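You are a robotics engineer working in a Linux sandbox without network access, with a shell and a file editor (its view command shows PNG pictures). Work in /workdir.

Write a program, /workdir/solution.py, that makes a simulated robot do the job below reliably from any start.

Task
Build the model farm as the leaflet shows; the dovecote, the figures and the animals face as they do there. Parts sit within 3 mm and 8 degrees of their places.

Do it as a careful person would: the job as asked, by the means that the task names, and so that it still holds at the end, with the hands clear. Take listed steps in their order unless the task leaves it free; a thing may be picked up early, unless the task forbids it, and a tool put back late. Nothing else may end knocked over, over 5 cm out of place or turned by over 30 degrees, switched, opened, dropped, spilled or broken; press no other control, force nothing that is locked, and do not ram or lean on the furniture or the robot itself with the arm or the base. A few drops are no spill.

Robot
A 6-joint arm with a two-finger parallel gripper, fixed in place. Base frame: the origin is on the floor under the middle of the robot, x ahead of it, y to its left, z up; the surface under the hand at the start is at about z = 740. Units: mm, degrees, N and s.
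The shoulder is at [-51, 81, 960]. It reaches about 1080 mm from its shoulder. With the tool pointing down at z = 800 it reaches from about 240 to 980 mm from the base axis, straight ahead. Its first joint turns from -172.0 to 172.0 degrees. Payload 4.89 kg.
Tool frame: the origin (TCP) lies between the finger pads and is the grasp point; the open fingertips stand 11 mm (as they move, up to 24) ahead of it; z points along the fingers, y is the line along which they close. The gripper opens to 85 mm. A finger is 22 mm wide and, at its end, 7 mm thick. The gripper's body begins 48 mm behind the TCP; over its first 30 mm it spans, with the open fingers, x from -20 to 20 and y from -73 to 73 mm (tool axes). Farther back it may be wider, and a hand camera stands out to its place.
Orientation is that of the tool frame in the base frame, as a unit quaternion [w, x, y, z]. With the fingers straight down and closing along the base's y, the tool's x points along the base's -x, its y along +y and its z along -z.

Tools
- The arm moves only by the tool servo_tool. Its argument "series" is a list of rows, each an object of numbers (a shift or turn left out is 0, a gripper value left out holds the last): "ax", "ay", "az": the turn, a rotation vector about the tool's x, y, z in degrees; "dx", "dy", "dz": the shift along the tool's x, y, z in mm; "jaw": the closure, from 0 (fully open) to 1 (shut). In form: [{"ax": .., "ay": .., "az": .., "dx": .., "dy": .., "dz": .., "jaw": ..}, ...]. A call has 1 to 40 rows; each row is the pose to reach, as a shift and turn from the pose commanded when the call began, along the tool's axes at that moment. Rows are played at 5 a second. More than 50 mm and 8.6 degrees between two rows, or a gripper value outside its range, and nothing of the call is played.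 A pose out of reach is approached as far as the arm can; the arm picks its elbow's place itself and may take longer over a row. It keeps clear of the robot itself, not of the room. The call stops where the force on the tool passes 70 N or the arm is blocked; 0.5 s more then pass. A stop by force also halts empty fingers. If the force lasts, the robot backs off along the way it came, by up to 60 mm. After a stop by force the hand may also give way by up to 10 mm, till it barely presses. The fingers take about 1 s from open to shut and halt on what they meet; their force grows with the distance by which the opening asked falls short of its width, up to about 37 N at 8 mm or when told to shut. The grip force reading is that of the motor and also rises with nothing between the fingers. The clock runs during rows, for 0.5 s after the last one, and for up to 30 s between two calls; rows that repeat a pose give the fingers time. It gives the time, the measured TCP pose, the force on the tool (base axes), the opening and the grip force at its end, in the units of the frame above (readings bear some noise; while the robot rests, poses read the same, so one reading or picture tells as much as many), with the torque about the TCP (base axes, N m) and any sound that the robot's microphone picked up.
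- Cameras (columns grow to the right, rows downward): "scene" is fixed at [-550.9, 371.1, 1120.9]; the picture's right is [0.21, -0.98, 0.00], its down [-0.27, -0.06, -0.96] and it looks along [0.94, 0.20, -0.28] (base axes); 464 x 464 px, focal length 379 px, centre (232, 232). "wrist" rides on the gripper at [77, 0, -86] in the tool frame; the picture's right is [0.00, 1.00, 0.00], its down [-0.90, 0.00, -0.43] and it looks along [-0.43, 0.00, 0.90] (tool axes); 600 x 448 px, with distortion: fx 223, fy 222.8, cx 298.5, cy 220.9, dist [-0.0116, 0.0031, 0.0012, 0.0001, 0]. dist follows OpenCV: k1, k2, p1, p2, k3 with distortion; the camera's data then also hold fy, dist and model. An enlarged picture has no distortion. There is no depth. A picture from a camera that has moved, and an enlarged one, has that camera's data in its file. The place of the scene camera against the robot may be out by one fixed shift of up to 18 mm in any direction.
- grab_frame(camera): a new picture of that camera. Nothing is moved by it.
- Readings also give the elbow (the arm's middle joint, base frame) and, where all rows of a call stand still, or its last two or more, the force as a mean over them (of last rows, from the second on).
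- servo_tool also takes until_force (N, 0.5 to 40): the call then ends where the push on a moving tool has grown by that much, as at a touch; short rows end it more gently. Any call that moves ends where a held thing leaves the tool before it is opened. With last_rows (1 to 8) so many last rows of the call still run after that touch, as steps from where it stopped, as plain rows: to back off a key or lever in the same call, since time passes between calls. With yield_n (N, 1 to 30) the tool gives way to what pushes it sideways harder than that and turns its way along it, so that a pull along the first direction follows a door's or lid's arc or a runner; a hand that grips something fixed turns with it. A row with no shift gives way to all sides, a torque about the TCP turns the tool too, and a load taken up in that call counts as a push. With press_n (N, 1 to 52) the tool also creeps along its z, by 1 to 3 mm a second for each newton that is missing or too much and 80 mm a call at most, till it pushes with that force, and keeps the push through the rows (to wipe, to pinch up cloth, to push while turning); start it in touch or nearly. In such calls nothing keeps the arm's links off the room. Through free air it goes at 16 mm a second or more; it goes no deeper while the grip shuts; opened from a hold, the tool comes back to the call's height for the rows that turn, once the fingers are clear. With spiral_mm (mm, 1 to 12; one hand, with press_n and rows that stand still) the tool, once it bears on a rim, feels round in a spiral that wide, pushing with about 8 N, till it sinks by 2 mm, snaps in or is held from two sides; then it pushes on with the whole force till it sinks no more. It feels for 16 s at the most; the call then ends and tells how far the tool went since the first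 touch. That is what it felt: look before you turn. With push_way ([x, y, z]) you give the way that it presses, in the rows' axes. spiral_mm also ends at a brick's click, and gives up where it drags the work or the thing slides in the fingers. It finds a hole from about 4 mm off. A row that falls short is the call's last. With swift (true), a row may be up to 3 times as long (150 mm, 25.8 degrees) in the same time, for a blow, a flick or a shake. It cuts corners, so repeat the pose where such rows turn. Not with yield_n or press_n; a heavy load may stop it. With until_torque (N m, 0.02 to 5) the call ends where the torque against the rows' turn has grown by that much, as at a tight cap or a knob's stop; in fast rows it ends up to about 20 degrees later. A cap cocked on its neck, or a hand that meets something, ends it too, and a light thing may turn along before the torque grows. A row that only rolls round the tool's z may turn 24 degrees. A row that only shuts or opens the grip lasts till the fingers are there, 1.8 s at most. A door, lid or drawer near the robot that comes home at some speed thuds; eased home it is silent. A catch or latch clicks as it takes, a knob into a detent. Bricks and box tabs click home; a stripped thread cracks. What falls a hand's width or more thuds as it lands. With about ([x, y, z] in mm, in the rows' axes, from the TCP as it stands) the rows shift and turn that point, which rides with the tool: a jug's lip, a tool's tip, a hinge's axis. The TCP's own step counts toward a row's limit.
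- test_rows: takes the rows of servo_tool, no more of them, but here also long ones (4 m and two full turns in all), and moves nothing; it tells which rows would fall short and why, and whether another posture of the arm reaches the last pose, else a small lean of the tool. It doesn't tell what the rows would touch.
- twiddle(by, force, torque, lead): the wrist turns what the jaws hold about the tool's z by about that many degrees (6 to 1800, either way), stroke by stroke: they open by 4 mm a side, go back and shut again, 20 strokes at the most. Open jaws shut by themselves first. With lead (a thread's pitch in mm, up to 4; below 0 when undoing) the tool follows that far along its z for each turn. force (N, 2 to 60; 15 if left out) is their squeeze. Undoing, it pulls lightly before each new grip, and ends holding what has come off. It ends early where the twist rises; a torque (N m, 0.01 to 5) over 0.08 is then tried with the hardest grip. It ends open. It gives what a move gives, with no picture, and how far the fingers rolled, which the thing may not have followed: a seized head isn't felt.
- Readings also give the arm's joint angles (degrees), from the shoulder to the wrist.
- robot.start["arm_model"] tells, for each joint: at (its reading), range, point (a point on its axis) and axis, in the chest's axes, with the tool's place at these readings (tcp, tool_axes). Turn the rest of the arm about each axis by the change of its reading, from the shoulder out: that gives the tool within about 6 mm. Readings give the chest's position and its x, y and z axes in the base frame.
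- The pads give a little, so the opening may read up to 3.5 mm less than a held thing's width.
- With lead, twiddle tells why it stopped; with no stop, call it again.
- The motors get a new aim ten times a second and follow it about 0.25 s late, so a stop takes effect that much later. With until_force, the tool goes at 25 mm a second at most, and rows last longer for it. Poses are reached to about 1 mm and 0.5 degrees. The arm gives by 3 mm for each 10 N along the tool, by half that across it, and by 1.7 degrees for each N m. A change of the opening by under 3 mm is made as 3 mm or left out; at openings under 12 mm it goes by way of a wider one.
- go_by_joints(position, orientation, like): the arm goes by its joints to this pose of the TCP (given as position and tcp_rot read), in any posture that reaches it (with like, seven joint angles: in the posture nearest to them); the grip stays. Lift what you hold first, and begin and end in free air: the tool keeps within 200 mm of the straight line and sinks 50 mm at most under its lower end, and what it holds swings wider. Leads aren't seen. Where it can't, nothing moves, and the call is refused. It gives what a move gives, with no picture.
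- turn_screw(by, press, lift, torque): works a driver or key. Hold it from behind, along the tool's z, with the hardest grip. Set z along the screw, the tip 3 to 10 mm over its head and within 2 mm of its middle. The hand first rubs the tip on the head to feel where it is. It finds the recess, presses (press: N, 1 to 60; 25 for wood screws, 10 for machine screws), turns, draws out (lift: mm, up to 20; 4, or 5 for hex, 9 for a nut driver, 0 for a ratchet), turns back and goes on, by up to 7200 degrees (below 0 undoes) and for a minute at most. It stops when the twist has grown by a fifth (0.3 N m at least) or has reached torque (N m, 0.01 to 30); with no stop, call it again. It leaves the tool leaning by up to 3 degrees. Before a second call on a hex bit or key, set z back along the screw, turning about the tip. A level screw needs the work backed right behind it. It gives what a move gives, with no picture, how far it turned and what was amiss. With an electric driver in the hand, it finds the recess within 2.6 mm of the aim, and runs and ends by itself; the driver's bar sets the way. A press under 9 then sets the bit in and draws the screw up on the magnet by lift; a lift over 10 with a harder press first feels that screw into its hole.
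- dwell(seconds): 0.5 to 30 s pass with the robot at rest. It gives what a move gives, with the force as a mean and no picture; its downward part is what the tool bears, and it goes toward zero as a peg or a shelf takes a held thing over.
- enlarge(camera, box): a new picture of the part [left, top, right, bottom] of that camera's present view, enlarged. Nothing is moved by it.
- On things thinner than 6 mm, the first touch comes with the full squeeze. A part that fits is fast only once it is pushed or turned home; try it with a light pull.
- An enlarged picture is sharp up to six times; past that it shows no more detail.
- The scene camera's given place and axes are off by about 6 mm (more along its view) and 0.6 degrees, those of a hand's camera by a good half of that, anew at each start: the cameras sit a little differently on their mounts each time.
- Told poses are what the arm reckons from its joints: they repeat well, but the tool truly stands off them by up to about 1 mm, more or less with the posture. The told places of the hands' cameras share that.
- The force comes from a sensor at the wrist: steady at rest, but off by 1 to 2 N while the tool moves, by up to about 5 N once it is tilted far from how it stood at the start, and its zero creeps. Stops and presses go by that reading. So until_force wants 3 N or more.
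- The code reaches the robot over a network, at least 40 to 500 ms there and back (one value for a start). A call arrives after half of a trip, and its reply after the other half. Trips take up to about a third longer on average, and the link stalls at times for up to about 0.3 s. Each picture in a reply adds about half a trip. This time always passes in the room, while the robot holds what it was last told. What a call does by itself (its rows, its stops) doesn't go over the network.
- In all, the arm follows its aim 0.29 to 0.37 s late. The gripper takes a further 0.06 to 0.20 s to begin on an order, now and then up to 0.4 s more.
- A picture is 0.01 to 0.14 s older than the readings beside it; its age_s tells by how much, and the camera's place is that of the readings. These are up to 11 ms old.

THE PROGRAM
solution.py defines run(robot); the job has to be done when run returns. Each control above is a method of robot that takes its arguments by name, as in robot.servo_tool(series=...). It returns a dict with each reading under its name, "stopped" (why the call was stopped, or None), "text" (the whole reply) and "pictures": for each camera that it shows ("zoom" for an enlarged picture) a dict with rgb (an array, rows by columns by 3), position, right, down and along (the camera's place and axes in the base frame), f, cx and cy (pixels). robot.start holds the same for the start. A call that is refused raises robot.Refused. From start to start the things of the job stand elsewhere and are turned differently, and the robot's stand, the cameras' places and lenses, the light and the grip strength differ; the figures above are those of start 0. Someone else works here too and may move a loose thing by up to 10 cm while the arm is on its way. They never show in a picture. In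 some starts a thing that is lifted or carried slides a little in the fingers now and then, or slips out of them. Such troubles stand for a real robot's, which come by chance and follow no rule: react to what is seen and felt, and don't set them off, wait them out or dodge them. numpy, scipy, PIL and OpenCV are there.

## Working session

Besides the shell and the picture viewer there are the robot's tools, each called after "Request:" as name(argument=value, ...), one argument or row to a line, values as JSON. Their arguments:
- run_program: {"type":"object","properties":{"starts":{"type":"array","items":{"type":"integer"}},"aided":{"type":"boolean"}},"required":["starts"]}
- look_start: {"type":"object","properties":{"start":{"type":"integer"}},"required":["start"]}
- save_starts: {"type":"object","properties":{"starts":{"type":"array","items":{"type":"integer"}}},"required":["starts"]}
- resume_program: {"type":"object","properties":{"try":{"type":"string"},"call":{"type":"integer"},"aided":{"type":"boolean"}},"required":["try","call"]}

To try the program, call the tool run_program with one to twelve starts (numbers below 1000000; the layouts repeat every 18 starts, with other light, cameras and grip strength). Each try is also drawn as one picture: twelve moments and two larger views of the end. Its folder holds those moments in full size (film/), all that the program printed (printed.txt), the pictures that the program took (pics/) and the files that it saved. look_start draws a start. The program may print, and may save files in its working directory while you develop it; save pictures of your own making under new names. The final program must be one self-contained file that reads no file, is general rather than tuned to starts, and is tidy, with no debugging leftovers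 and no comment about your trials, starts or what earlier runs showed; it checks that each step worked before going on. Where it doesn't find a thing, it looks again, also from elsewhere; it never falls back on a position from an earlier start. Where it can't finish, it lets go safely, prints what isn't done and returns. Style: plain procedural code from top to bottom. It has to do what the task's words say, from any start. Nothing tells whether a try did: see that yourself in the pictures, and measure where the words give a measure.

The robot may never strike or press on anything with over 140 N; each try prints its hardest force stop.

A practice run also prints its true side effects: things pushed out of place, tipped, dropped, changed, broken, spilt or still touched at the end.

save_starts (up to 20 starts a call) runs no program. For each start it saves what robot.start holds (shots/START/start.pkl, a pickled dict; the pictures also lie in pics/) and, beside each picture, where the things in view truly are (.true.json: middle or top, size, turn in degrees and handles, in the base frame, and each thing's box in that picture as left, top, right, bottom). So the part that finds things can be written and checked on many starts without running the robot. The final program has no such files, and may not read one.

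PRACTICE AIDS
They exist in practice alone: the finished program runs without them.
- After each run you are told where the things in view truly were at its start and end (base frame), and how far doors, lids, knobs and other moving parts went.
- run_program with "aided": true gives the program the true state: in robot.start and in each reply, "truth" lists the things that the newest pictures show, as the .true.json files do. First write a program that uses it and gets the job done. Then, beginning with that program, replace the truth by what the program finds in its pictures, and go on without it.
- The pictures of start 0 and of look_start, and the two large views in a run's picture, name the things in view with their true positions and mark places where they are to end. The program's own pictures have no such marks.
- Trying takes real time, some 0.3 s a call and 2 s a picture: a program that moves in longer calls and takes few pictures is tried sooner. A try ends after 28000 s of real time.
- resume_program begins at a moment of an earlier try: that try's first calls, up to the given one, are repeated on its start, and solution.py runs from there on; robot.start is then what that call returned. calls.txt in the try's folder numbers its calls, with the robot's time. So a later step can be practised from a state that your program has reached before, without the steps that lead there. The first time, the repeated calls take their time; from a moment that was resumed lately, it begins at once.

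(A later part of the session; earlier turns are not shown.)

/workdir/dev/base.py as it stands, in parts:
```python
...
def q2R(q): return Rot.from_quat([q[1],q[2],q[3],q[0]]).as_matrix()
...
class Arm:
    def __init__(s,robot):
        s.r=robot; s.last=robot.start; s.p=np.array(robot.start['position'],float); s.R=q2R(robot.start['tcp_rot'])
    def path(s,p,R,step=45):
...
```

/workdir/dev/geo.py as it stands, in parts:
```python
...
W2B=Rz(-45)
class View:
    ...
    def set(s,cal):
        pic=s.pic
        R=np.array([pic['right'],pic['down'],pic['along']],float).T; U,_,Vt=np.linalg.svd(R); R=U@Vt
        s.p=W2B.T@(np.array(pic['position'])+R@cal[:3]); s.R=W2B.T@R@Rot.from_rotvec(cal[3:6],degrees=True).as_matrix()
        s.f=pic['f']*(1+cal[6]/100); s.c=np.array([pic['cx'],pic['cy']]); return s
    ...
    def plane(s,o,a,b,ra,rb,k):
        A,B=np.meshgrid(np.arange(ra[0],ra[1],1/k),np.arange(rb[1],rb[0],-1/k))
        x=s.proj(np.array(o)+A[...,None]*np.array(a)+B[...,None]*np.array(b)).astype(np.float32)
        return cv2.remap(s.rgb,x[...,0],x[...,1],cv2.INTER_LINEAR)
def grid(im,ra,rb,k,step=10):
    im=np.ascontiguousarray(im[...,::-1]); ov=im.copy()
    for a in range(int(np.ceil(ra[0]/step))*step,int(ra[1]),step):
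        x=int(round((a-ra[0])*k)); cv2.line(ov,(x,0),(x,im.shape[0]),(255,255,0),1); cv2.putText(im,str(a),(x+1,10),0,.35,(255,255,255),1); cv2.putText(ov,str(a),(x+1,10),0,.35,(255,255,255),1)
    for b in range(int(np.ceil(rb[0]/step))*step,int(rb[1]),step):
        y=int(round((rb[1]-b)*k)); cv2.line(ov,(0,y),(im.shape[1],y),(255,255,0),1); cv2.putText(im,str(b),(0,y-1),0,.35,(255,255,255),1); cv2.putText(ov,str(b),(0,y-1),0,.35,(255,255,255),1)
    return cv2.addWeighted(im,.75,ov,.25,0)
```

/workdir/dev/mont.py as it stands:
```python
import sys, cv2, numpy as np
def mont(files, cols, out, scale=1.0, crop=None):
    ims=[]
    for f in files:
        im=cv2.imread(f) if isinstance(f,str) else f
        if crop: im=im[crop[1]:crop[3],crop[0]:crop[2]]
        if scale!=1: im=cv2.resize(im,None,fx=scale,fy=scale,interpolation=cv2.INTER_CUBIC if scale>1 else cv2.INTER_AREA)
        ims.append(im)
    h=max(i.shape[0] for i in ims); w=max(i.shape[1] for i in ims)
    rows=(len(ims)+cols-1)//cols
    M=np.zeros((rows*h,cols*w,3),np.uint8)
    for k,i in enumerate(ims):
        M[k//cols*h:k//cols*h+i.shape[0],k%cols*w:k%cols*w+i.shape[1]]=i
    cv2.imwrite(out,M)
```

View /workdir/dev/m1.png

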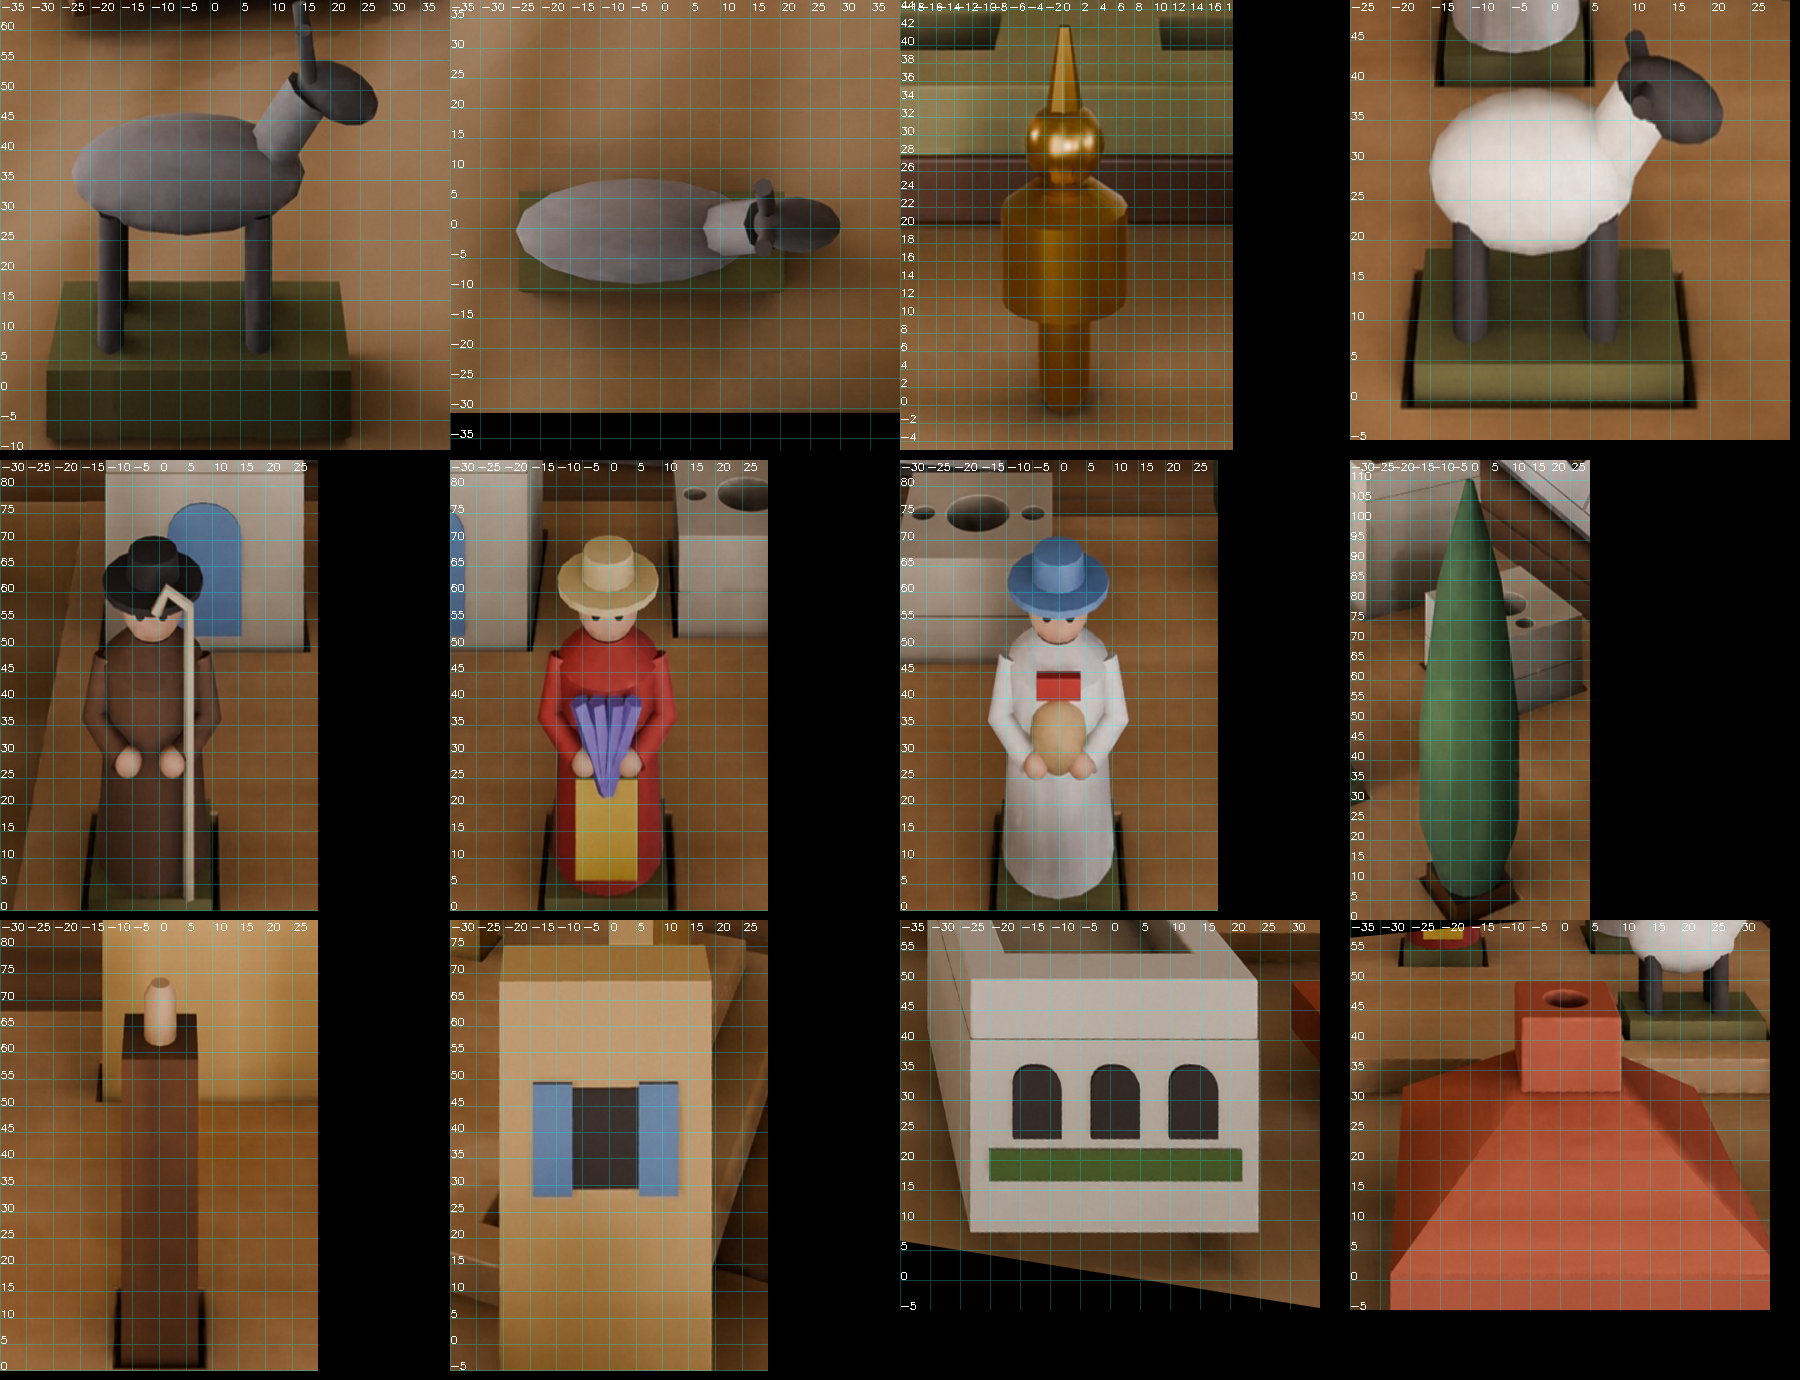

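```bash
mkdir -p /workdir/dev/src; cd /workdir/dev/src; cat > a_geom.py <<'E'
"""Builds the model farm of the leaflet.

All parts and the furniture are known as sets of convex pieces. The hand camera is calibrated on the green base plate,
the parts are found by fitting their shapes to pictures, and each is then gripped, stood up if it lies, led into its
socket under the camera's eye and checked there.

Lengths are in mm, angles in degrees, poses are 4 x 4 matrices. Unless told otherwise they are in the farm's frame:
the origin lies on the work board under the middle of the base plate, x runs to the right, y towards the leaflet.
"""
import itertools
from types import SimpleNamespace

import cv2
import numpy as np
from scipy import ndimage
from scipy.optimize import least_squares
from scipy.spatial import ConvexHull
from scipy.spatial.transform import Rotation

RANDOM = np.random.default_rng(0)
X, Y, Z = np.eye(3)


# ---------------------------------------------------------------------------------------------------------- geometry

def unit(v):
    v = np.asarray(v, float)
    return v / np.maximum(np.linalg.norm(v, axis=-1, keepdims=True), 1e-9)


def pose(place=(0, 0, 0), axes=np.eye(3)):
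    T = np.eye(4)
    T[:3, :3], T[:3, 3] = axes, place
    return T


def turn(axis, degrees):
    return pose(axes=Rotation.from_rotvec(np.asarray(axis) * degrees, degrees=True).as_matrix())


def inverse(T):
    return pose(-T[:3, :3].T @ T[:3, 3], T[:3, :3].T)


def apply(T, points):
    return np.asarray(points, float) @ T[:3, :3].T + T[:3, 3]


def nudge(step):
    """The pose for a shift (step[:3]) and a rotation vector (step[3:6])."""
    return pose(step[:3], Rotation.from_rotvec(step[3:6], degrees=True).as_matrix())


def turn_vector(T):
    return Rotation.from_matrix(T[:3, :3]).as_rotvec(degrees=True)


def angle(a, b):
    return float(np.degrees(np.arccos(np.clip(unit(a) @ unit(b), -1, 1))))


def turn_onto(a, b):
    """The shortest turn that takes direction a to direction b."""
    axis = np.cross(a, b)
    if np.linalg.norm(axis) < 1e-6:
        axis = np.cross(a, X if abs(a[0]) < 0.9 else Y)
    return turn(unit(axis), angle(a, b))


def hull(material, points):
    return material, np.array(points, float)


def box(material, size, foot=(0, 0, 0)):
    """A box whose bottom has its middle at foot."""
    return hull(material, np.array(list(itertools.product((-.5, .5), (-.5, .5), (0, 1)))) * size + foot)


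def lathe(material, profile, at=(0, 0, 0), sides=16):
    """A round piece about an upright axis; profile lists (radius, height)."""
    around = np.arange(sides) * 2 * np.pi / sides
    return hull(material, np.array([(r * np.cos(a), r * np.sin(a), z) for r, z in profile for a in around]) + at)


def rod(material, a, b, radius):
    way = np.subtract(b, a)
    points = lathe(material, [(radius, 0), (radius, np.linalg.norm(way))], sides=12)[1]
    return hull(material, apply(turn_onto(Z, unit(way)), points) + a)


def egg(material, middle, radii, dip=0):
    """An ellipsoid whose x axis dips by so many degrees."""
    profile = [(np.sin(a), np.cos(a)) for a in np.linspace(0, np.pi, 9)]
    points = lathe(material, profile, sides=12)[1][:, ::-1] * radii
    return hull(material, apply(turn(Y, dip), points) + middle)


def gable(material, length, width, eaves, ridge):
    return hull(material, [(s * length / 2, y, z) for s in (-1, 1)
                           for y, z in ((-width / 2, eaves), (width / 2, eaves), (0, ridge))])


def arch(material, x, y, width, bottom, top):
    r = width / 2
    outline = [(-r, bottom), (r, bottom)] + [(r * np.cos(a), top - r + r * np.sin(a)) for a in np.linspace(0, np.pi, 7)]
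    return hull(material, [(x + dx, y + dy, z) for dx, z in outline for dy in (-.2, .5)])


def opening(material, size, at):
    """A hole in a level face, drawn as a thin patch. One size makes it round."""
    if np.isscalar(size):
        return lathe(material, [(size / 2, -.4), (size / 2, .08)], at)
    return box(material, (*size, .48), np.subtract(at, (0, 0, .4)))


def solid(pieces):
    """Convex pieces as bounding planes, for tests of rays and points."""
    hulls = [ConvexHull(points) for _, points in pieces]
    planes = [h.equations[np.unique(h.equations.round(4), axis=0, return_index=True)[1]] for h in hulls]
    corners = [h.points[h.vertices] for h in hulls]
    every = np.vstack(corners)
    middle = (every.min(0) + every.max(0)) / 2
    return SimpleNamespace(hulls=hulls, planes=np.vstack(planes), first=np.cumsum([0] + [len(p) for p in planes[:-1]]),
                           corners=corners, every=every, middle=middle,
                           radius=np.linalg.norm(every - middle, axis=1).max())


def gaps(shape, points):
    """About how far each point lies outside each piece; below zero it is inside."""
    return np.maximum.reduceat(points @ shape.planes[:, :3].T + shape.planes[:, 3], shape.first, axis=1)


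def hidden(shape, points, eye, swell=-.15):
    """Which points the shape, grown by swell, hides from the eye. All is in the shape's frame."""
    start = points @ shape.planes[:, :3].T + shape.planes[:, 3] - swell
    rate = (eye - points) @ shape.planes[:, :3].T
    share = -start / np.where(np.abs(rate) < 1e-9, 1e-9, rate)
    enter = np.maximum.reduceat(np.where(rate <= -1e-9, share, 0), shape.first, axis=1)
    leave = np.minimum.reduceat(np.where(rate > -1e-9, share, 1), shape.first, axis=1)
    return (np.maximum(enter, 0) < np.minimum(leave, 1)).any(1)


def model(pieces, spacing=1.5):
    """A solid with samples of its edges (rim) and of its surface (skin)."""
    shape = solid(pieces)
    area = sum(h.area for h in shape.hulls)
    density = 1500 / area
    rim, skin = [], []
    for index, ((material, _), h) in enumerate(zip(pieces, shape.hulls)):
        normals = h.equations[:, :3]
        for face, corner in itertools.product(range(len(h.simplices)), range(3)):
            other = h.neighbors[face, corner]
            a, b = h.points[np.delete(h.simplices[face], corner)]
            length = np.linalg.norm(b - a)
            if other > face and normals[face] @ normals[other] < .9999 and length > .8:
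                count = max(1, int(length / spacing))
                rim += [(index, length / count, *(a + (b - a) * (k + .5) / count), *unit(b - a),
                         *normals[face], *normals[other]) for k in range(count)]
        triangles = h.points[h.simplices]
        areas = np.linalg.norm(np.cross(triangles[:, 1] - triangles[:, 0], triangles[:, 2] - triangles[:, 0]), axis=1)
        count = max(1, round(h.area * density))
        faces = np.searchsorted(np.cumsum(areas) / areas.sum(), (np.arange(count) + .5) / count)
        points = np.einsum("ni,nij->nj", RANDOM.dirichlet((1, 1, 1), count), triangles[faces])
        skin += [(index, *point, *normals[face]) for point, face in zip(points, faces)]
    rim, skin = RANDOM.permutation(rim), RANDOM.permutation(skin)

    def bare(samples, points):
        outside = gaps(shape, points)
        outside[np.arange(len(points)), samples[:, 0].astype(int)] = 1
        return samples[outside.min(1) > .02]

    rim, skin = bare(rim, rim[:, 2:5]), bare(skin, skin[:, 1:4])
    materials = np.array([material for material, _ in pieces])
    shape.rim = SimpleNamespace(material=materials[rim[:, 0].astype(int)], length=rim[:, 1], at=rim[:, 2:5],
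                                way=rim[:, 5:8], left=rim[:, 8:11], right=rim[:, 11:14],
                                sharp=(rim[:, 8:11] * rim[:, 11:14]).sum(1) < .8)
    shape.skin = SimpleNamespace(material=materials[skin[:, 0].astype(int)], at=skin[:, 1:4], normal=skin[:, 4:7],
                                 area=1 / density)
    return shape
E
cat > b_parts.py <<'E'


# ------------------------------------------------------------------------------------------------------------ shapes

(OCHRE, WALNUT, TILE, STONE, RECESS, BRASS, LEAF, MOSS, GREY, WHITE, BLACK, BLUE, RED, CLOAK, STRAW, LILAC,
 GRASS, WOOD) = range(18)
TABLE, TRAY_TOP, SOCKET_FLOOR, PLATE_TOP = -12, 10, 10, 20


def short_wall():
    pieces = [box(OCHRE, (12, 38, 75))]
    for side in (-1, 1):
        pieces += [box(BLACK, (.8, 12, 18), (side * 5.9, 0, 36))]
        pieces += [box(BLUE, (1.2, 7, 20), (side * 6.1, y, 35)) for y in (-9.5, 9.5)]
    return pieces


def post():
    return [box(WALNUT, (14, 14, 63)), lathe(STRAW, [(3, 62), (3, 70.5), (1.7, 73)])]


def beam():
    return [box(WALNUT, (140, 18, 12))] + [opening(BLACK, 7, (x, 0, z)) for x in (-59, 59) for z in (.32, 12)]


def barn_roof():
    return [box(WALNUT, (104, 56, 7)), box(WALNUT, (150, 106, 4), (0, 0, 6)), gable(TILE, 149.9, 105.9, 10.1, 33),
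            box(OCHRE, (18, 18, 30), (0, 0, 24)), opening(BLACK, (12, 12), (0, 0, 54))]


def dovecote_foot():
    return [box(STONE, (48, 48, 60)), opening(RECESS, (33, 33), (0, 0, 60)), arch(BLUE, 0, -24, 18, 12, 42)]


def dovecote_loft():
    return ([box(STONE, (32, 32, 9)), box(STONE, (48, 48, 42), (0, 0, 8)), opening(RECESS, (33, 33), (0, 0, 50)),
             box(LEAF, (42, 1, 5.3), (0, -23.9, 16.6))] + [arch(BLACK, x, -24, 8, 23.5, 36) for x in (-13, 0, 13)])


def dovecote_roof():
    slopes = np.vstack([box(TILE, (56, 56, 10), (0, 0, 8))[1], box(TILE, (16, 16, 1), (0, 0, 34))[1]])
    return [box(TILE, (32, 32, 9)), hull(TILE, slopes), box(TILE, (16, 16, 13), (0, 0, 34)),
            opening(BLACK, 7, (0, 0, 47))]


def finial():
    return [lathe(BRASS, [(2.2, 0), (2.8, 1), (2.8, 11)]), lathe(BRASS, [(7, 10), (7, 22), (2.5, 25.5)]),
            egg(BRASS, (0, 0, 29), (4.2, 4.2, 4.2)), lathe(BRASS, [(2, 31), (.5, 42)], sides=12)]


def well():
    return [box(STONE, (38, 38, 32)), opening(BLACK, 16, (0, 0, 32))] + [opening(BLACK, 6, (x, 0, 32)) for x in (-14, 14)]


def canopy():
    return ([lathe(BLACK, [(1.7, 0), (2.5, 1.5), (2.5, 42)], (x, 0, 0), 12) for x in (-14, 14)]
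            + [rod(WALNUT, (-13, 0, 33), (13, 0, 33), 2.6), box(WALNUT, (37, 16, 9), (0, 0, 41)),
               gable(TILE, 40, 22, 49, 57)])


def cypress():
    return [box(WALNUT, (16, 16, 12)),
            lathe(LEAF, [(7, 11.5), (11, 18), (12.5, 30), (12.3, 48), (10, 70), (6, 90), (.8, 110)])]


def donkey():
    pieces = [box(MOSS, (48, 18, 10)), egg(GREY, (-1, 0, 36), (19.3, 8.6, 8.6)),
              rod(GREY, (12.5, 0, 39.5), (19, 0, 49.5), 4.2), egg(BLACK, (23.3, 0, 49.5), (7.3, 4.3, 4.3), 20)]
    for side in (-1, 1):
        pieces += [rod(BLACK, (x, side * 4, 9), (x, side * 4, 32), 2) for x in (-13.5, 10.5)]
        pieces += [rod(BLACK, (19.5, side * 2, 52), (18.5, side * 4.5, 60), 1.3)]
    return pieces


def sheep():
    pieces = [box(MOSS, (32, 18, 12)), egg(WHITE, (-2, 0, 29), (12.5, 8.5, 8.5)),
              rod(WHITE, (6.5, 0, 31), (11, 0, 38), 3.5), egg(BLACK, (15, 0, 38), (6.6, 4.2, 4.2), 20)]
    for side in (-1, 1):
        pieces += [rod(BLACK, (x, side * 4, 11), (x, side * 4, 25), 2.1) for x in (-9.5, 6.5)]
        pieces += [rod(BLACK, (11.5, side * 2, 40.5), (11, side * 6.5, 41), 1.3)]
    return pieces


def figure(dress, hat, extras):
    pieces = [box(MOSS, (22, 22, 12)), lathe(dress, [(10.5, 11.5), (8.5, 46), (4, 52)]),
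              egg(STRAW, (0, 0, 56.5), (5.5, 5.5, 5.5)), lathe(hat, [(9.5, 61), (9.5, 62.5)]),
              lathe(hat, [(5, 62), (4.6, 68)])]
    for side in (-1, 1):
        pieces += [rod(dress, (side * 8, 0, 47.5), (side * 10.6, -2, 37.5), 2.5),
                   rod(dress, (side * 10.6, -2, 37.5), (side * 4.5, -8.5, 34), 2.3)]
    return pieces + extras


def shepherd():
    return figure(CLOAK, BLACK, [rod(STRAW, (6.5, -10.5, 11), (6.5, -10.5, 64), 1)])


def flower_seller():
    apron = [(x, y + dy, z) for x in (-5.6, 5.6) for y, z in ((-10.7, 13.5), (-9.9, 33)) for dy in (0, 2)]
    lavender = [(x, y, z) for w, z in ((1.5, 30), (6.3, 47)) for x in (-w, w) for y in (-12.3, -10)]
    return figure(RED, STRAW, [hull(OCHRE, apron), hull(LILAC, lavender)])


def hen_keeper():
    return figure(WHITE, BLUE, [egg(STRAW, (0, -9, 39), (5, 4, 6)), box(RED, (8, 2, 4), (0, -9.5, 47))])
E
cat > d_see.py <<'E'


# ---------------------------------------------------------------------------------------------------------- pictures

def make_view(picture, camera):
    """A picture with its camera's pose as told (base frame); place_view() puts it into the farm's frame."""
    axes = Rotation.from_matrix(np.array([picture["right"], picture["down"], picture["along"]]).T).as_matrix()
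    return SimpleNamespace(camera=camera, told=pose(picture["position"], axes), told_f=picture["f"],
                           centre=np.array([picture["cx"], picture["cy"]]) - .5,
                           rgb=np.ascontiguousarray(picture["rgb"], np.float32),
                           size=np.array(picture["rgb"].shape[1::-1]))


def place_view(view, farm, mount):
    """farm is the farm's pose in the base frame; mount is the camera's error: shift, turn and zoom in percent."""
    view.pose = inverse(farm) @ view.told @ nudge(mount)
    view.eye, view.f = view.pose[:3, 3], view.told_f * (1 + mount[6] / 100)
    return view


def project(view, points):
    local = (points - view.eye) @ view.pose[:3, :3]
    return view.centre + view.f * local[..., :2] / np.maximum(local[..., 2:], 1)


def in_frame(view, pixels, margin=1):
    return ((pixels >= margin) & (pixels <= view.size - 1 - margin)).all(-1)


def sample(image, pixels):
    """The image's values at an array of pixels, rows by columns by 2."""
    pixels = np.clip(pixels, -9, 9999).astype(np.float32)
    return cv2.remap(image, pixels[..., 0], pixels[..., 1], cv2.INTER_LINEAR, borderMode=cv2.BORDER_REPLICATE)


def in_sight(view, points, others):
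    """Which points lie in the picture and behind none of the others, given as (shape, pose, swell)."""
    clear = in_frame(view, project(view, points), 3)
    if not clear.any():
        return clear
    middle = points.mean(0)
    spread = np.linalg.norm(points - middle, axis=1).max()
    way = view.eye - middle
    for shape, T, swell in others:
        offset = apply(T, shape.middle) - middle
        aside = offset - way * np.clip(offset @ way / (way @ way), 0, 1)
        if np.linalg.norm(aside) < shape.radius + spread + 3 and clear.any():
            back = inverse(T)
            clear[clear] = ~hidden(shape, apply(back, points[clear]), apply(back, view.eye), swell)
    return clear


def outline(shape, T, view, others, most=500):
    """The numbers of the rim samples that should show as edges, and which of these are contours."""
    rim = shape.rim
    towards = unit(apply(inverse(T), view.eye) - rim.at)
    left, right = (rim.left * towards).sum(1), (rim.right * towards).sum(1)
    contour = left * right < 0
    chosen = np.flatnonzero(contour | (rim.sharp & (np.minimum(left, right) > .12)))[:most]
    chosen = chosen[in_sight(view, apply(T, rim.at[chosen]), [(shape, T, -.05)] + others)]
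    return chosen, contour[chosen]


def edge_frames(view, points, ways):
    """For points on edges: their pixels, the edges' normals in the picture and the pixels per mm."""
    pixels = project(view, points)
    along = unit(project(view, points + ways * .1) - pixels)
    return pixels, along[:, ::-1] * (1, -1), view.f / ((points - view.eye) @ view.pose[:3, 2])


def find_edges(view, pixels, normals, reach):
    """Looks across each expected edge, up to reach pixels; gives the offset and the contrast of the edge found."""
    steps = np.arange(-np.ceil(reach) - 3, np.ceil(reach) + 3.1, .5)
    line = pixels[:, None] + normals[:, None] * steps[:, None]
    sideways = normals[:, None, ::-1] * (1.5, -1.5)
    colours = sum(sample(view.rgb, line + k * sideways) for k in (-1, 0, 1)) / 3
    slope = 2 * ndimage.gaussian_filter1d(colours, 1.6, axis=1, order=1, mode="nearest")
    contrast = np.linalg.norm(slope, axis=2) / (colours.mean((1, 2))[:, None] + 25)
    before, here, after = contrast[:, :-2], contrast[:, 1:-1], contrast[:, 2:]
    peaks = (here >= before) & (here > after) & (np.abs(steps[1:-1]) <= reach + .5)
    merit = peaks * np.sqrt(here) * np.exp(-(steps[1:-1] / reach) ** 2)
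    best = np.arange(len(pixels)), merit.argmax(1)
    curve = np.minimum(before[best] - 2 * here[best] + after[best], -1e-9)
    offset = steps[1:-1][best[1]] + np.clip(.25 * (before[best] - after[best]) / curve, -.25, .25)
    return offset, here[best] * peaks[best]


def fit_pose(shape, T, views, others, reaches=(2, 1.5, 1, .7, .5), slack=None, around=None):
    """Moves a shape till its edges lie on those in the views. Gives its pose and each view's share of matched edges.

    reaches are the search ranges of the rounds in mm. slack says how far the shape is expected to lie from T, as
    shifts and turns along the axes of the pose around.
    """
    around = pose(apply(T, shape.middle)) if around is None else around
    slack = np.array((10, 10, 10, 20, 20, 20) if slack is None else slack, float)
    start, step, shares = inverse(around) @ T, np.zeros(6), []
    for reach in reaches:
        rates, misses, weights, shares = [], [], [], []
        for view in views:
            chosen, contour = outline(shape, T, view, others + view.hand)
            if len(chosen) < 8:
                shares.append(np.nan)
                continue
            points = apply(T, shape.rim.at[chosen])
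            pixels, normals, scale = edge_frames(view, points, shape.rim.way[chosen] @ T[:3, :3].T)
            offset, contrast = find_edges(view, pixels, normals, max(1.5, reach * scale.mean()))
            moved = [around @ nudge(step + .01 * e) @ start for e in np.eye(6)]
            rates.append(np.array([((project(view, apply(M, shape.rim.at[chosen])) - pixels) * normals).sum(1) * 100
                                   for M in moved]).T / scale[:, None])
            misses.append(offset / scale)
            trust = np.clip(contrast / .06 - .15, 0, 1)
            weight = np.where(contour, 1, .5) * np.minimum(1, scale.mean() / 3)
            weights.append(trust * weight)
            hit = np.abs(offset) < np.maximum(1, .45 * scale)
            shares.append(float(np.average(hit * np.minimum(1, trust * 3), weights=weight)))
        if not rates:
            break
        rates, misses, weights = np.vstack(rates), np.concatenate(misses), np.concatenate(weights)
        change = np.zeros(6)
        for width in (reach, .6 * reach, .4 * reach, .35 * reach):
            w = weights / (1 + ((misses - rates @ change) / width) ** 2) ** 2
            change = np.linalg.solve(rates.T @ (rates * w[:, None]) + np.diag(slack ** -2.),
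                                     rates.T @ (w * misses) - step / slack ** 2)
        step = step + change
        T = around @ nudge(step) @ start
    return T, np.array(shares)
E
cd ..; cat > lib.py <<'E'
import glob, pickle, time, sys
for _f in sorted(glob.glob('/workdir/dev/src/[a-z]_*.py')):
    exec(compile(open(_f).read(),_f,'exec'))
from mont import mont
def draw(view,items,k=1,col=(0,255,0),crop=True,others=[]):
    im=cv2.resize(view.rgb.astype(np.uint8)[...,::-1],None,fx=k,fy=k,interpolation=cv2.INTER_CUBIC).copy(); allp=[]
    for shape,T in items:
        ch,c=outline(shape,T,view,others+view.hand,3000); p=(project(view,apply(T,shape.rim.at[ch]))+.5)*k-.5; allp.append(p)
        for q in p: cv2.circle(im,(int(q[0]*16),int(q[1]*16)),10,col,-1,cv2.LINE_AA,4)
    if crop and len(np.vstack(allp)):
        p=np.vstack(allp); a=np.maximum(p.min(0)-15,0).astype(int); b=(p.max(0)+15).astype(int); im=im[a[1]:b[1],a[0]:b[0]]
    return im[::-1,::-1].copy() if view.camera=='wrist' else im
def fitbox(im,w,h):
    s=min(w/im.shape[1],h/im.shape[0]); return cv2.resize(im,None,fx=s,fy=s,interpolation=cv2.INTER_AREA if s<1 else cv2.INTER_CUBIC)
E
cat > chk.py <<'E'
from lib import *
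cal=np.load('cal3.npy'); farm=turn(Z,-45)@pose((-9.2,655.15,751.85))
LL={k:pickle.load(open(f'../runs/{k}_start3/log.pkl','rb')) for k in ('006','007','008')}
def VW(k,i):
    v=place_view(make_view(LL[k][i][1]['pictures']['zoom'],'wrist'),farm,cal); v.centre+=.5; v.hand=[]; return v
P=lambda x,y,yaw=0,z=0: pose((x,y,z))@turn(Z,yaw)
S=dict(short_wall=(P(-415.8,-30.8,70),[('007',1),('006',17),('006',16)]),post=(P(-325,10),[('007',2),('006',17),('006',15)]),
donkey=(P(-194.7,-107,100),[('007',3),('007',5),('007',4)]),barn_roof=(P(-381.8,-148,28),[('007',6),('007',7),('007',8)]),
finial=(P(-103.2,-138.3),[('007',10),('007',9)]),dovecote_loft=(P(199.2,-150),[('008',0),('008',1),('008',2)]),
dovecote_roof=(P(284.2,-155),[('008',3),('008',4),('008',23)]),canopy=(pose((414.2,-156.6,16))@turn(Z,-96)@turn(X,17)@pose((0,0,-28.5)),[('008',6),('008',7),('008',5)]),
dovecote_foot=(P(220,65),[('008',8),('008',13),('006',19)]),well=(P(300,65),[('008',9),('008',18),('006',22)]),cypress=(P(375,10),[('008',10),('006',22),('006',20)]),
shepherd=(P(211,-20),[('008',12),('008',13),('008',11)]),flower_seller=(P(265,-20),[('008',15),('008',16),('008',14)]),hen_keeper=(P(320,-10),[('008',18),('008',19),('008',17)]),
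sheep=(P(325,-70),[('008',21),('008',22),('008',20)]))
if __name__=='__main__':
    ims=[]
    for n in (sys.argv[1:] or S):
        T0,vs=S[n]; vs=[VW(*v) for v in vs]; m=model(globals()[n]())
        t=time.time(); T,sh=fit_pose(m,T0,vs,[],(3,3,2,1.5,1,.7,.5,.5))
        print(n,np.round(T[:3,3],2),np.round(turn_vector(T),1),np.round(sh,2),len(m.rim.at),len(m.planes),round(time.time()-t,2))
        ims+=[fitbox(draw(v,[(m,T)]),300,330) for v in vs[:2]]
    mont(ims,6,'m1.png')
E
python3 chk.py
```

```text
short_wall [-414.63  -30.13    1.27] [ 0.2 -0.2 69.9] [0.79 0.79 0.92] 516 42 0.05
post [-3.2501e+02  1.0130e+01  2.4000e-01] [-0.1  0.1  0.5] [0.97 0.85 0.88] 336 40 0.03
donkey [-194.16 -105.98    1.38] [ 1.5 -0.8 99.9] [0.99 0.86 0.95] 1622 296 0.09
barn_roof [-380.92 -147.02    1.48] [ 0.8 -0.5 27. ] [0.57 0.78 0.56] 1638 29 0.07
finial [-103.08 -137.21    0.24] [ 1.5 -0.1 -4.1] [0.91 1.  ] 588 178 0.02
dovecote_loft [ 1.9962e+02 -1.5010e+02  2.0000e-02] [-0.1  0.2 -0.1] [1.   0.95 0.98] 685 57 0.1
dovecote_roof [ 284.98 -154.94    0.72] [ 0.1  0.  -0.1] [0.99 0.89 0.9 ] 596 40 0.07
canopy [ 422.8  -157.    -11.81] [ 12.9 -14.1 -95.6] [0.78 0.91 0.92] 1094 77 0.06
dovecote_foot [2.1989e+02 6.5080e+01 9.0000e-02] [ 0.   0.  -0.1] [0.9  0.61 0.79] 562 23 0.07
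well [2.9957e+02 6.5150e+01 1.2000e-01] [0.1 0.6 0. ] [1.   0.75 0.86] 348 60 0.05
cypress [374.92   9.87   1.6 ] [-0.  -0.1 -0.4] [0.77 0.66 0.76] 1328 104 0.04
shepherd [209.82 -20.14   0.44] [-0.1  0.1  1.1] [0.9  0.79 0.8 ] 1562 242 0.08
flower_seller [264.64 -20.13   0.56] [-0.2  0.1 -0. ] [0.88 0.75 0.67] 1248 240 0.08
hen_keeper [319.73 -10.35   0.49] [-0.2  0.1 -0.1] [0.84 0.83 0.74] 1289 330 0.07
sheep [ 3.2461e+02 -6.9950e+01  1.2000e-01] [ 0.   0.8 -0.1] [0.79 0.87 0.94] 1128 296 0.06
```

View /workdir/dev/m1.png

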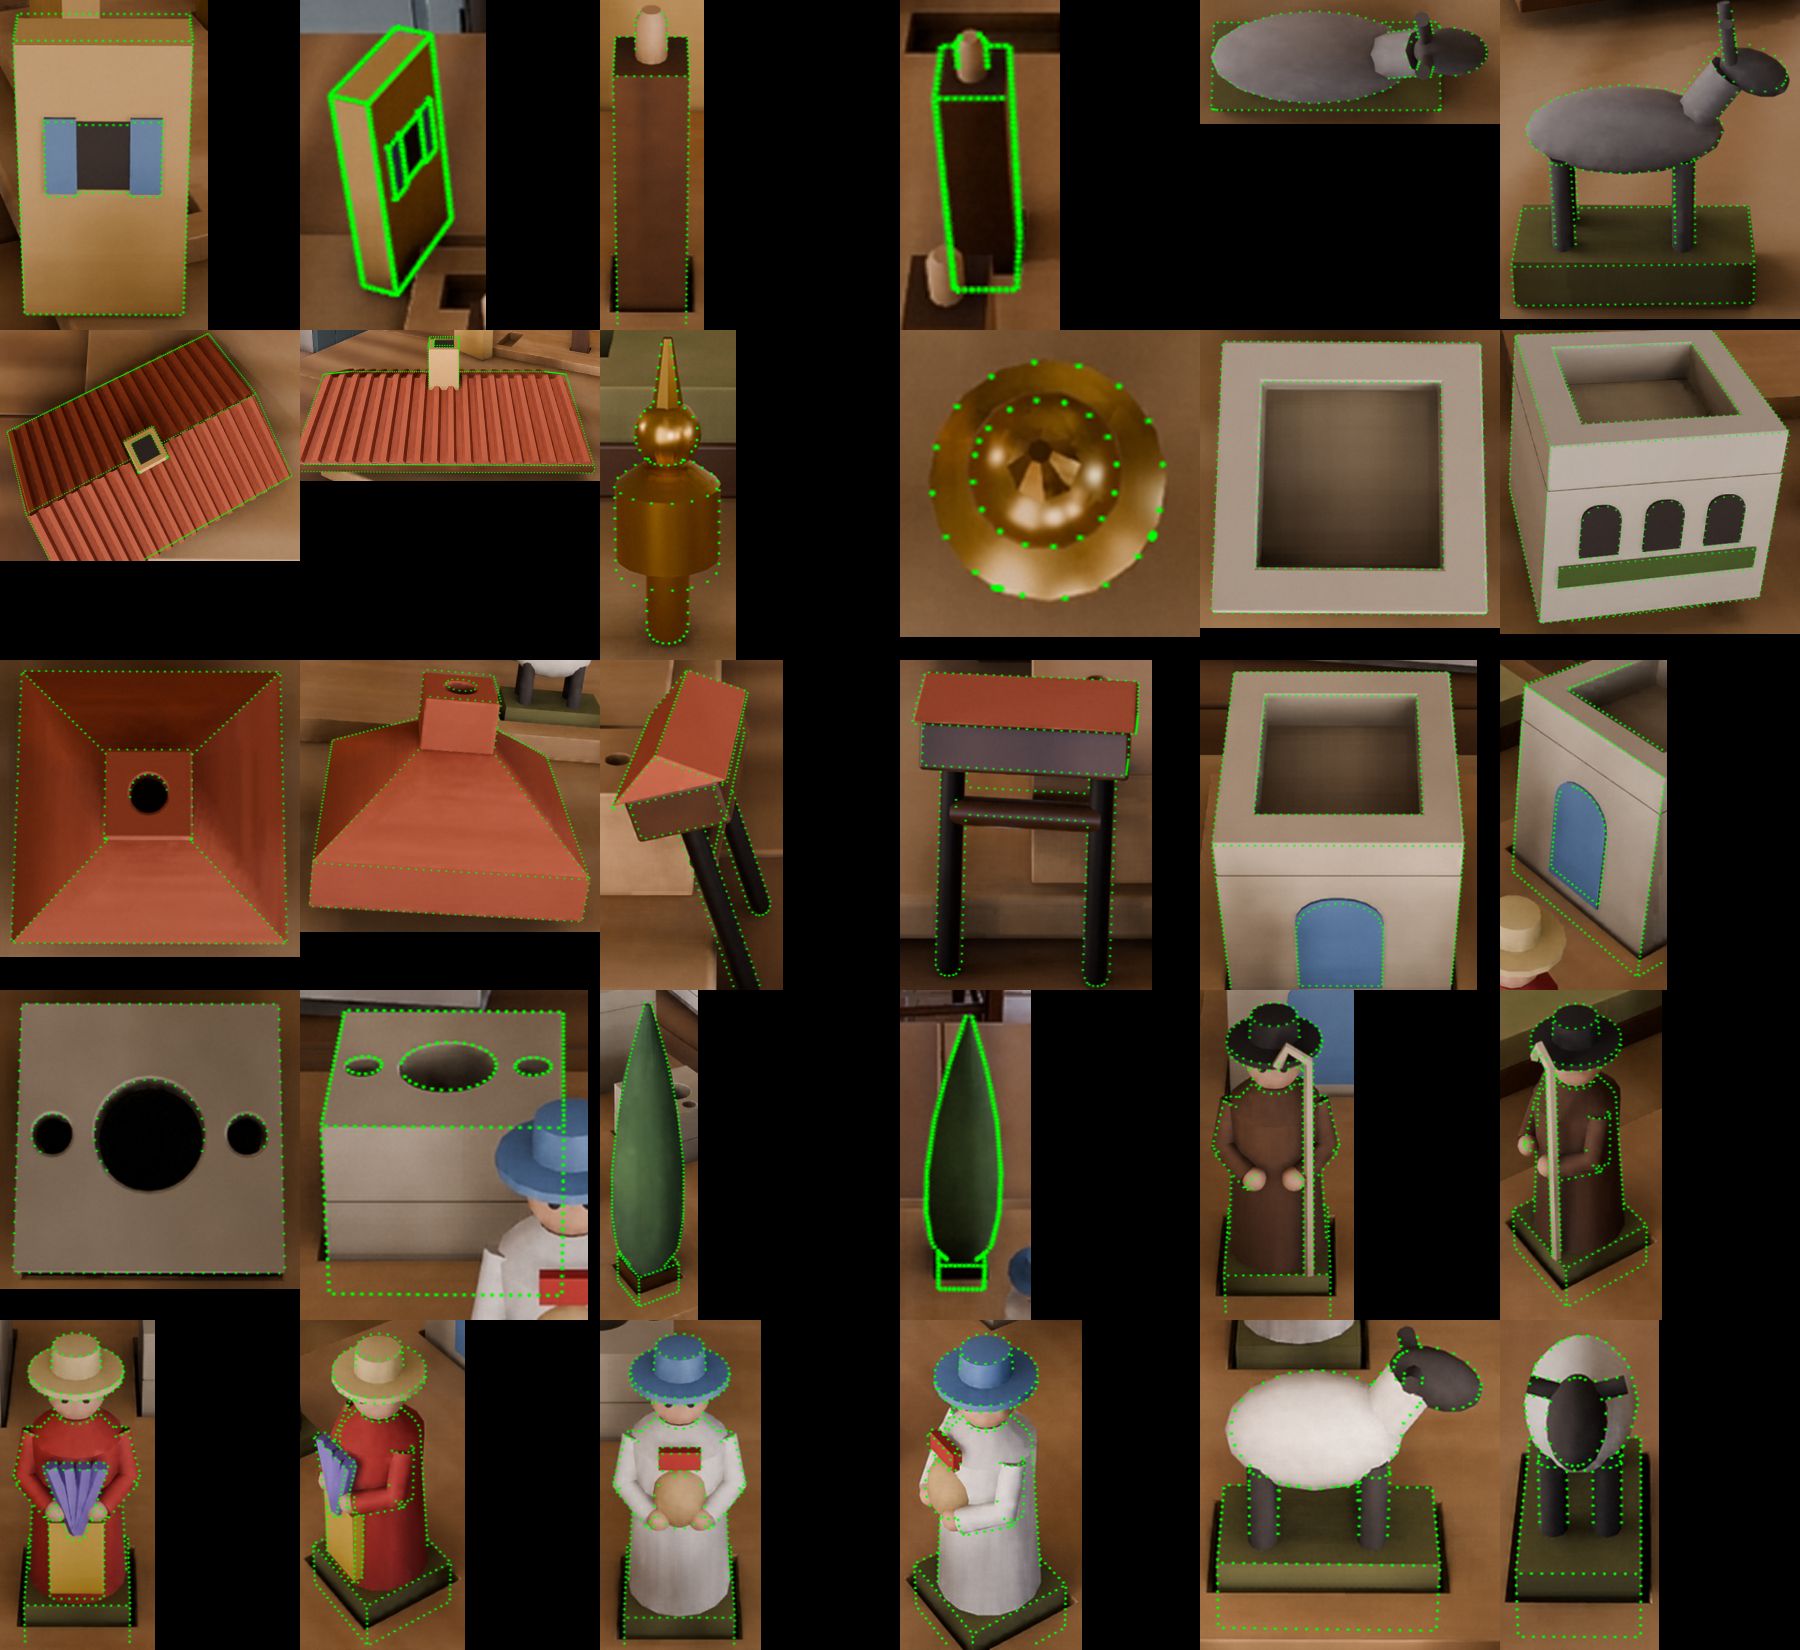

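```bash
cd /workdir/dev; python3 - <<'E'
s=open('src/d_see.py').read()
s=s.replace("(rim.sharp & (np.minimum(left, right) > .12))","(rim.sharp & (left > 0))")
open('src/d_see.py','w').write(s)
s=open('src/b_parts.py').read()
for a,b in [("(.8, 12, 18), (side * 5.9, 0, 36)","(.8, 12, 18.0), (side * 5.9, 0, 36.0)"),("(1.2, 7, 20), (side * 6.1, y, 35)","(1.2, 7.0, 20.0), (side * 6.1, y, 35.0)"),
("[(3, 62), (3, 70.5), (1.7, 73)]","[(3.0, 62), (3.0, 70.5), (1.7, 73)]"),
("box(WALNUT, (150, 106, 4), (0, 0, 6)), gable(TILE, 149.9, 105.9, 10.1, 33)","box(WALNUT, (150, 106, 4.0), (0, 0, 6.0)), gable(TILE, 150, 106, 10.1, 33.0)"),
("opening(BLACK, (12, 12), (0, 0, 54))","opening(BLACK, (12.0, 12.0), (0, 0, 54))"),
("arch(BLUE, 0, -24, 18, 12, 42)","arch(BLUE, 0, -24, 18.0, 12.0, 44.0)"),("(33, 33), (0, 0, 60)","(33.0, 33.0), (0, 0, 60)"),
("(56, 56, 10), (0, 0, 8))[1], box(TILE, (16, 16, 1), (0, 0, 34))","(56, 56, 10.0), (0, 0, 8.0))[1], box(TILE, (16, 16, 1), (0, 0, 34.0))"),("opening(BLACK, 7, (0, 0, 47))","opening(BLACK, 7.0, (0, 0, 47))"),
("[(2.2, 0), (2.8, 1), (2.8, 11)]), lathe(BRASS, [(7, 10), (7, 22), (2.5, 25.5)])","[(2.2, 0), (2.8, 1), (2.8, 13)]), lathe(BRASS, [(7, 12.0), (7, 22.0), (2.5, 25.5)])"),("(0, 0, 29), (4.2","(0, 0, 29.0), (4.2"),("[(2, 31), (.5, 42)]","[(2.0, 31), (.5, 42)]"),
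("opening(BLACK, 16, (0, 0, 32))] + [opening(BLACK, 6, (x, 0, 32)) for x in (-14, 14)]","opening(BLACK, 16.0, (0, 0, 32))] + [opening(BLACK, 6.0, (x, 0, 32)) for x in (-14.0, 14.0)]"),
("(x, 0, 0), 12) for x in (-14, 14)]","(x, 0, 0), 12) for x in (-14.0, 14.0)]"),("(-13, 0, 33), (13, 0, 33), 2.6), box(WALNUT, (37, 16, 9), (0, 0, 41))","(-13, 0, 31.0), (13, 0, 31.0), 2.6), box(WALNUT, (37.0, 16.0, 9), (0, 0, 41.0))"),("gable(TILE, 40, 22, 49, 57)","gable(TILE, 40, 22, 49.0, 57)"),
("[(7, 11.5), (11, 18), (12.5, 30), (12.3, 48), (10, 70), (6, 90), (.8, 110)]","[(7.0, 11.5), (11.0, 20), (12.5, 32), (12.3, 50), (10.0, 70), (6.0, 90), (.8, 110)]"),("(16, 16, 12)","(16, 16, 12.0)"),
("box(MOSS, (48, 18, 10)), egg(GREY, (-1, 0, 36)","box(MOSS, (48, 18, 11.0)), egg(GREY, (-1.0, 0, 36.0)"),("(19, 0, 49.5), 4.2","(19.0, 0, 49.5), 4.2"),("(x, side * 4, 9), (x, side * 4, 32), 2)","(x, side * 4.0, 9), (x, side * 4.0, 32), 2.0)"),("side * 4.5, 60)","side * 4.5, 60.0)"),
("box(MOSS, (32, 18, 12)), egg(WHITE, (-2, 0, 29)","box(MOSS, (32, 18, 12.0)), egg(WHITE, (-2.0, 0, 29.0)"),("(11, 0, 38), 3.5), egg(BLACK, (15, 0, 38)","(11.0, 0, 38.0), 3.5), egg(BLACK, (15.0, 0, 38.0)"),("(x, side * 4, 11), (x, side * 4, 25), 2.1)","(x, side * 4.0, 11), (x, side * 4.0, 25), 2.1)"),
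("(22, 22, 12)), lathe(dress, [(10.5, 11.5), (8.5, 46), (4, 52)])","(22, 22, 12.0)), lathe(dress, [(10.5, 11), (8.5, 46.0), (4.0, 52.0)])"),("[(9.5, 61), (9.5, 62.5)]","[(9.5, 61.0), (9.5, 62.5)]"),("[(5, 62), (4.6, 68)]","[(5.0, 62), (4.6, 68.0)]"),("(side * 8, 0, 47.5), (side * 10.6, -2, 37.5), 2.5),\n                   rod(dress, (side * 10.6, -2, 37.5), (side * 4.5, -8.5, 34)","(side * 8.0, 0, 47.5), (side * 10.6, -2.0, 37.5), 2.5),\n                   rod(dress, (side * 10.6, -2.0, 37.5), (side * 4.5, -8.5, 34.0)"),
("(0, -9, 39), (5, 4, 6)), box(RED, (8, 2, 4), (0, -9.5, 47))","(0, -9.0, 39.0), (5.0, 4.0, 6.0)), box(RED, (8.0, 2.0, 4.0), (0, -9.5, 47.0))")]:
    assert a in s,a
    s=s.replace(a,b)
open('src/b_parts.py','w').write(s)
E
cat > tune.py <<'E'
from lib import *
import lib, re, ast
from scipy.spatial import cKDTree
def tune(fn,cases,iters=4,write=True,prior=1.0):
    """cases: (builder name, T, views, others, slack)"""
    src=open('/workdir/dev/src/b_parts.py').read(); m=re.search(r'def %s\(.*?(?=\n\n\n|\Z)'%fn,src,re.S); text=m.group(0)
    toks=list(re.finditer(r'(?<![\w.])\d+\.\d+',text)); p0=np.array([float(t.group()) for t in toks])
    def txt(p,fmt='%.4f'):
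        o=text
        for t,v in reversed(list(zip(toks,p))): o=o[:t.start()]+fmt%v+o[t.end():]
        return o
    def build(p):
        g=dict(vars(lib)); exec(txt(p),g); return {n:model(g[n](),1.) for n in set(c[0] for c in cases)}
    p=p0.copy(); Ts=[c[1] for c in cases]
    for it in range(iters):
        ms=build(p); obs=[]; sh=[]
        for k,(n,_,vs,oth,slack) in enumerate(cases):
            Ts[k],s=fit_pose(ms[n],Ts[k],vs,oth,(2,1,.7,.5),slack,around=Ts[k] if slack is not None else None); sh+=list(s)
            for v in vs:
                ch,c=outline(ms[n],Ts[k],v,oth+v.hand,3000)
                if len(ch)<8: continue
                px,nr,sc=edge_frames(v,apply(Ts[k],ms[n].rim.at[ch]),ms[n].rim.way[ch]@Ts[k][:3,:3].T)
                off,con=find_edges(v,px,nr,max(1.5,sc.mean()*(1.6 if it<2 else .9))); g=con>.025
                obs.append((k,v,(px+nr*off[:,None])[g],nr[g],sc[g],px[g],np.clip(con[g]/.06,0,1)*min(1,sc.mean()/4)))
        def res(ms,dT=None):
            r=[]
            for k,v,q,nr,sc,px,w in obs:
                n=cases[k][0]; T=Ts[k] if dT is None or dT[0]!=k else Ts[k]@nudge(dT[1])
                ch,c=outline(ms[n],T,v,[],5000); p2,n2,_=edge_frames(v,apply(T,ms[n].rim.at[ch]),ms[n].rim.way[ch]@T[:3,:3].T)
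                fe=lambda p,n:np.c_[p,4*(n[:,0]**2-n[:,1]**2),8*n[:,0]*n[:,1]]
                j=cKDTree(fe(p2,n2)).query(fe(px,nr))[1]; r.append(((q-p2[j])*n2[j]).sum(1)*np.sign((n2[j]*nr).sum(1))/sc)
            return np.concatenate(r)
        r0=res(ms); w=np.concatenate([o[6] for o in obs]); J=[np.clip((res(build(p+.2*e))-r0)/.2,-1.5,1.5) for e in np.eye(len(p))]; pri=[prior]*len(p)
        for k,c in enumerate(cases):
            J+=[(res(ms,(k,.1*e))-r0)/.1 for e in np.eye(6)]; pri+=list(c[4] if c[4] is not None else [5]*6)
        J=np.array(J).T; pri=np.array(pri,float); d=np.zeros(J.shape[1]); x0=np.r_[p-p0,np.zeros(len(d)-len(p))]
        for wd in (1,.6,.4,.3):
            W=w/(1+((r0+J@d)/wd)**2); d=-np.linalg.solve(J.T@(J*W[:,None])+np.diag(1/pri**2),J.T@(W*r0)+x0/pri**2)
        p=p+d[:len(p)]
        for k in range(len(cases)): Ts[k]=Ts[k]@nudge(d[len(p)+6*k:][:6])
        if it in(0,iters-1): print(fn,'it',it,'mad',np.round(np.median(abs(r0)),3),'share',np.round(np.nanmean(sh),2),end='; ')
    print([f'{a}->{b:.2f}' for a,b in zip(p0,p) if abs(a-b)>.15],[np.round(T[:3,3],1).tolist() for T in Ts][:3])
    if write:
        src=open('/workdir/dev/src/b_parts.py').read(); open('/workdir/dev/src/b_parts.py','w').write(src.replace(text,txt(p,'%.1f'))); exec(txt(p,'%.1f'),vars(lib))
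    return Ts
if __name__=='__main__':
    from chk import S,VW
    tray=[(solid([box(WOOD,(2000,2000,10))]),np.eye(4),-.05)]
    def case(n):
        T0,vs=S[n]; intray=n in('post','dovecote_foot','well','cypress','shepherd','flower_seller','hen_keeper','sheep')
        return (n,T0,[VW(*v) for v in vs],tray if intray else [],None if n=='canopy' else (5,5,.02 if intray else .5,.05,.05,5))
    for fn in sys.argv[1:]:
        tune(fn,[case(n) for n in ({'figure':['shepherd','flower_seller','hen_keeper']}.get(fn,[fn]))])
E
export OMP_NUM_THREADS=1 OPENBLAS_NUM_THREADS=1; (python3 tune.py short_wall post barn_roof dovecote_foot dovecote_roof finial well canopy cypress donkey sheep figure shepherd hen_keeper flower_seller > tune.out 2>&1 &) ; python3 - <<'E'
from geo import *
from mont import *
L=pickle.load(open('../runs/008_start2/log.pkl','rb'))
ims=[]
for i in (4,5,6,7,8):
    r=L[i][1]; v=View(r['pictures']['zoom']); p=W2B.T@np.array(r['position']); R=W2B.T@q2R(r['tcp_rot'])
    ra,rb=((-90,90),(-30,150)) if i<8 else ((-110,110),(-30,190)); k=3.3 if i<8 else 2.7
    im=v.plane(p,R[:,1] if i<8 else R[:,0],-R[:,2],ra,rb,k); im=(255*(im/255.)**.6).astype(np.uint8)
    ims.append(grid(im,ra,rb,k,10)); print(r['grip_width'])
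mont(ims,3,'m2.png')
E
```

```text
85.2
51.2
21.2
0.0
85.2
```

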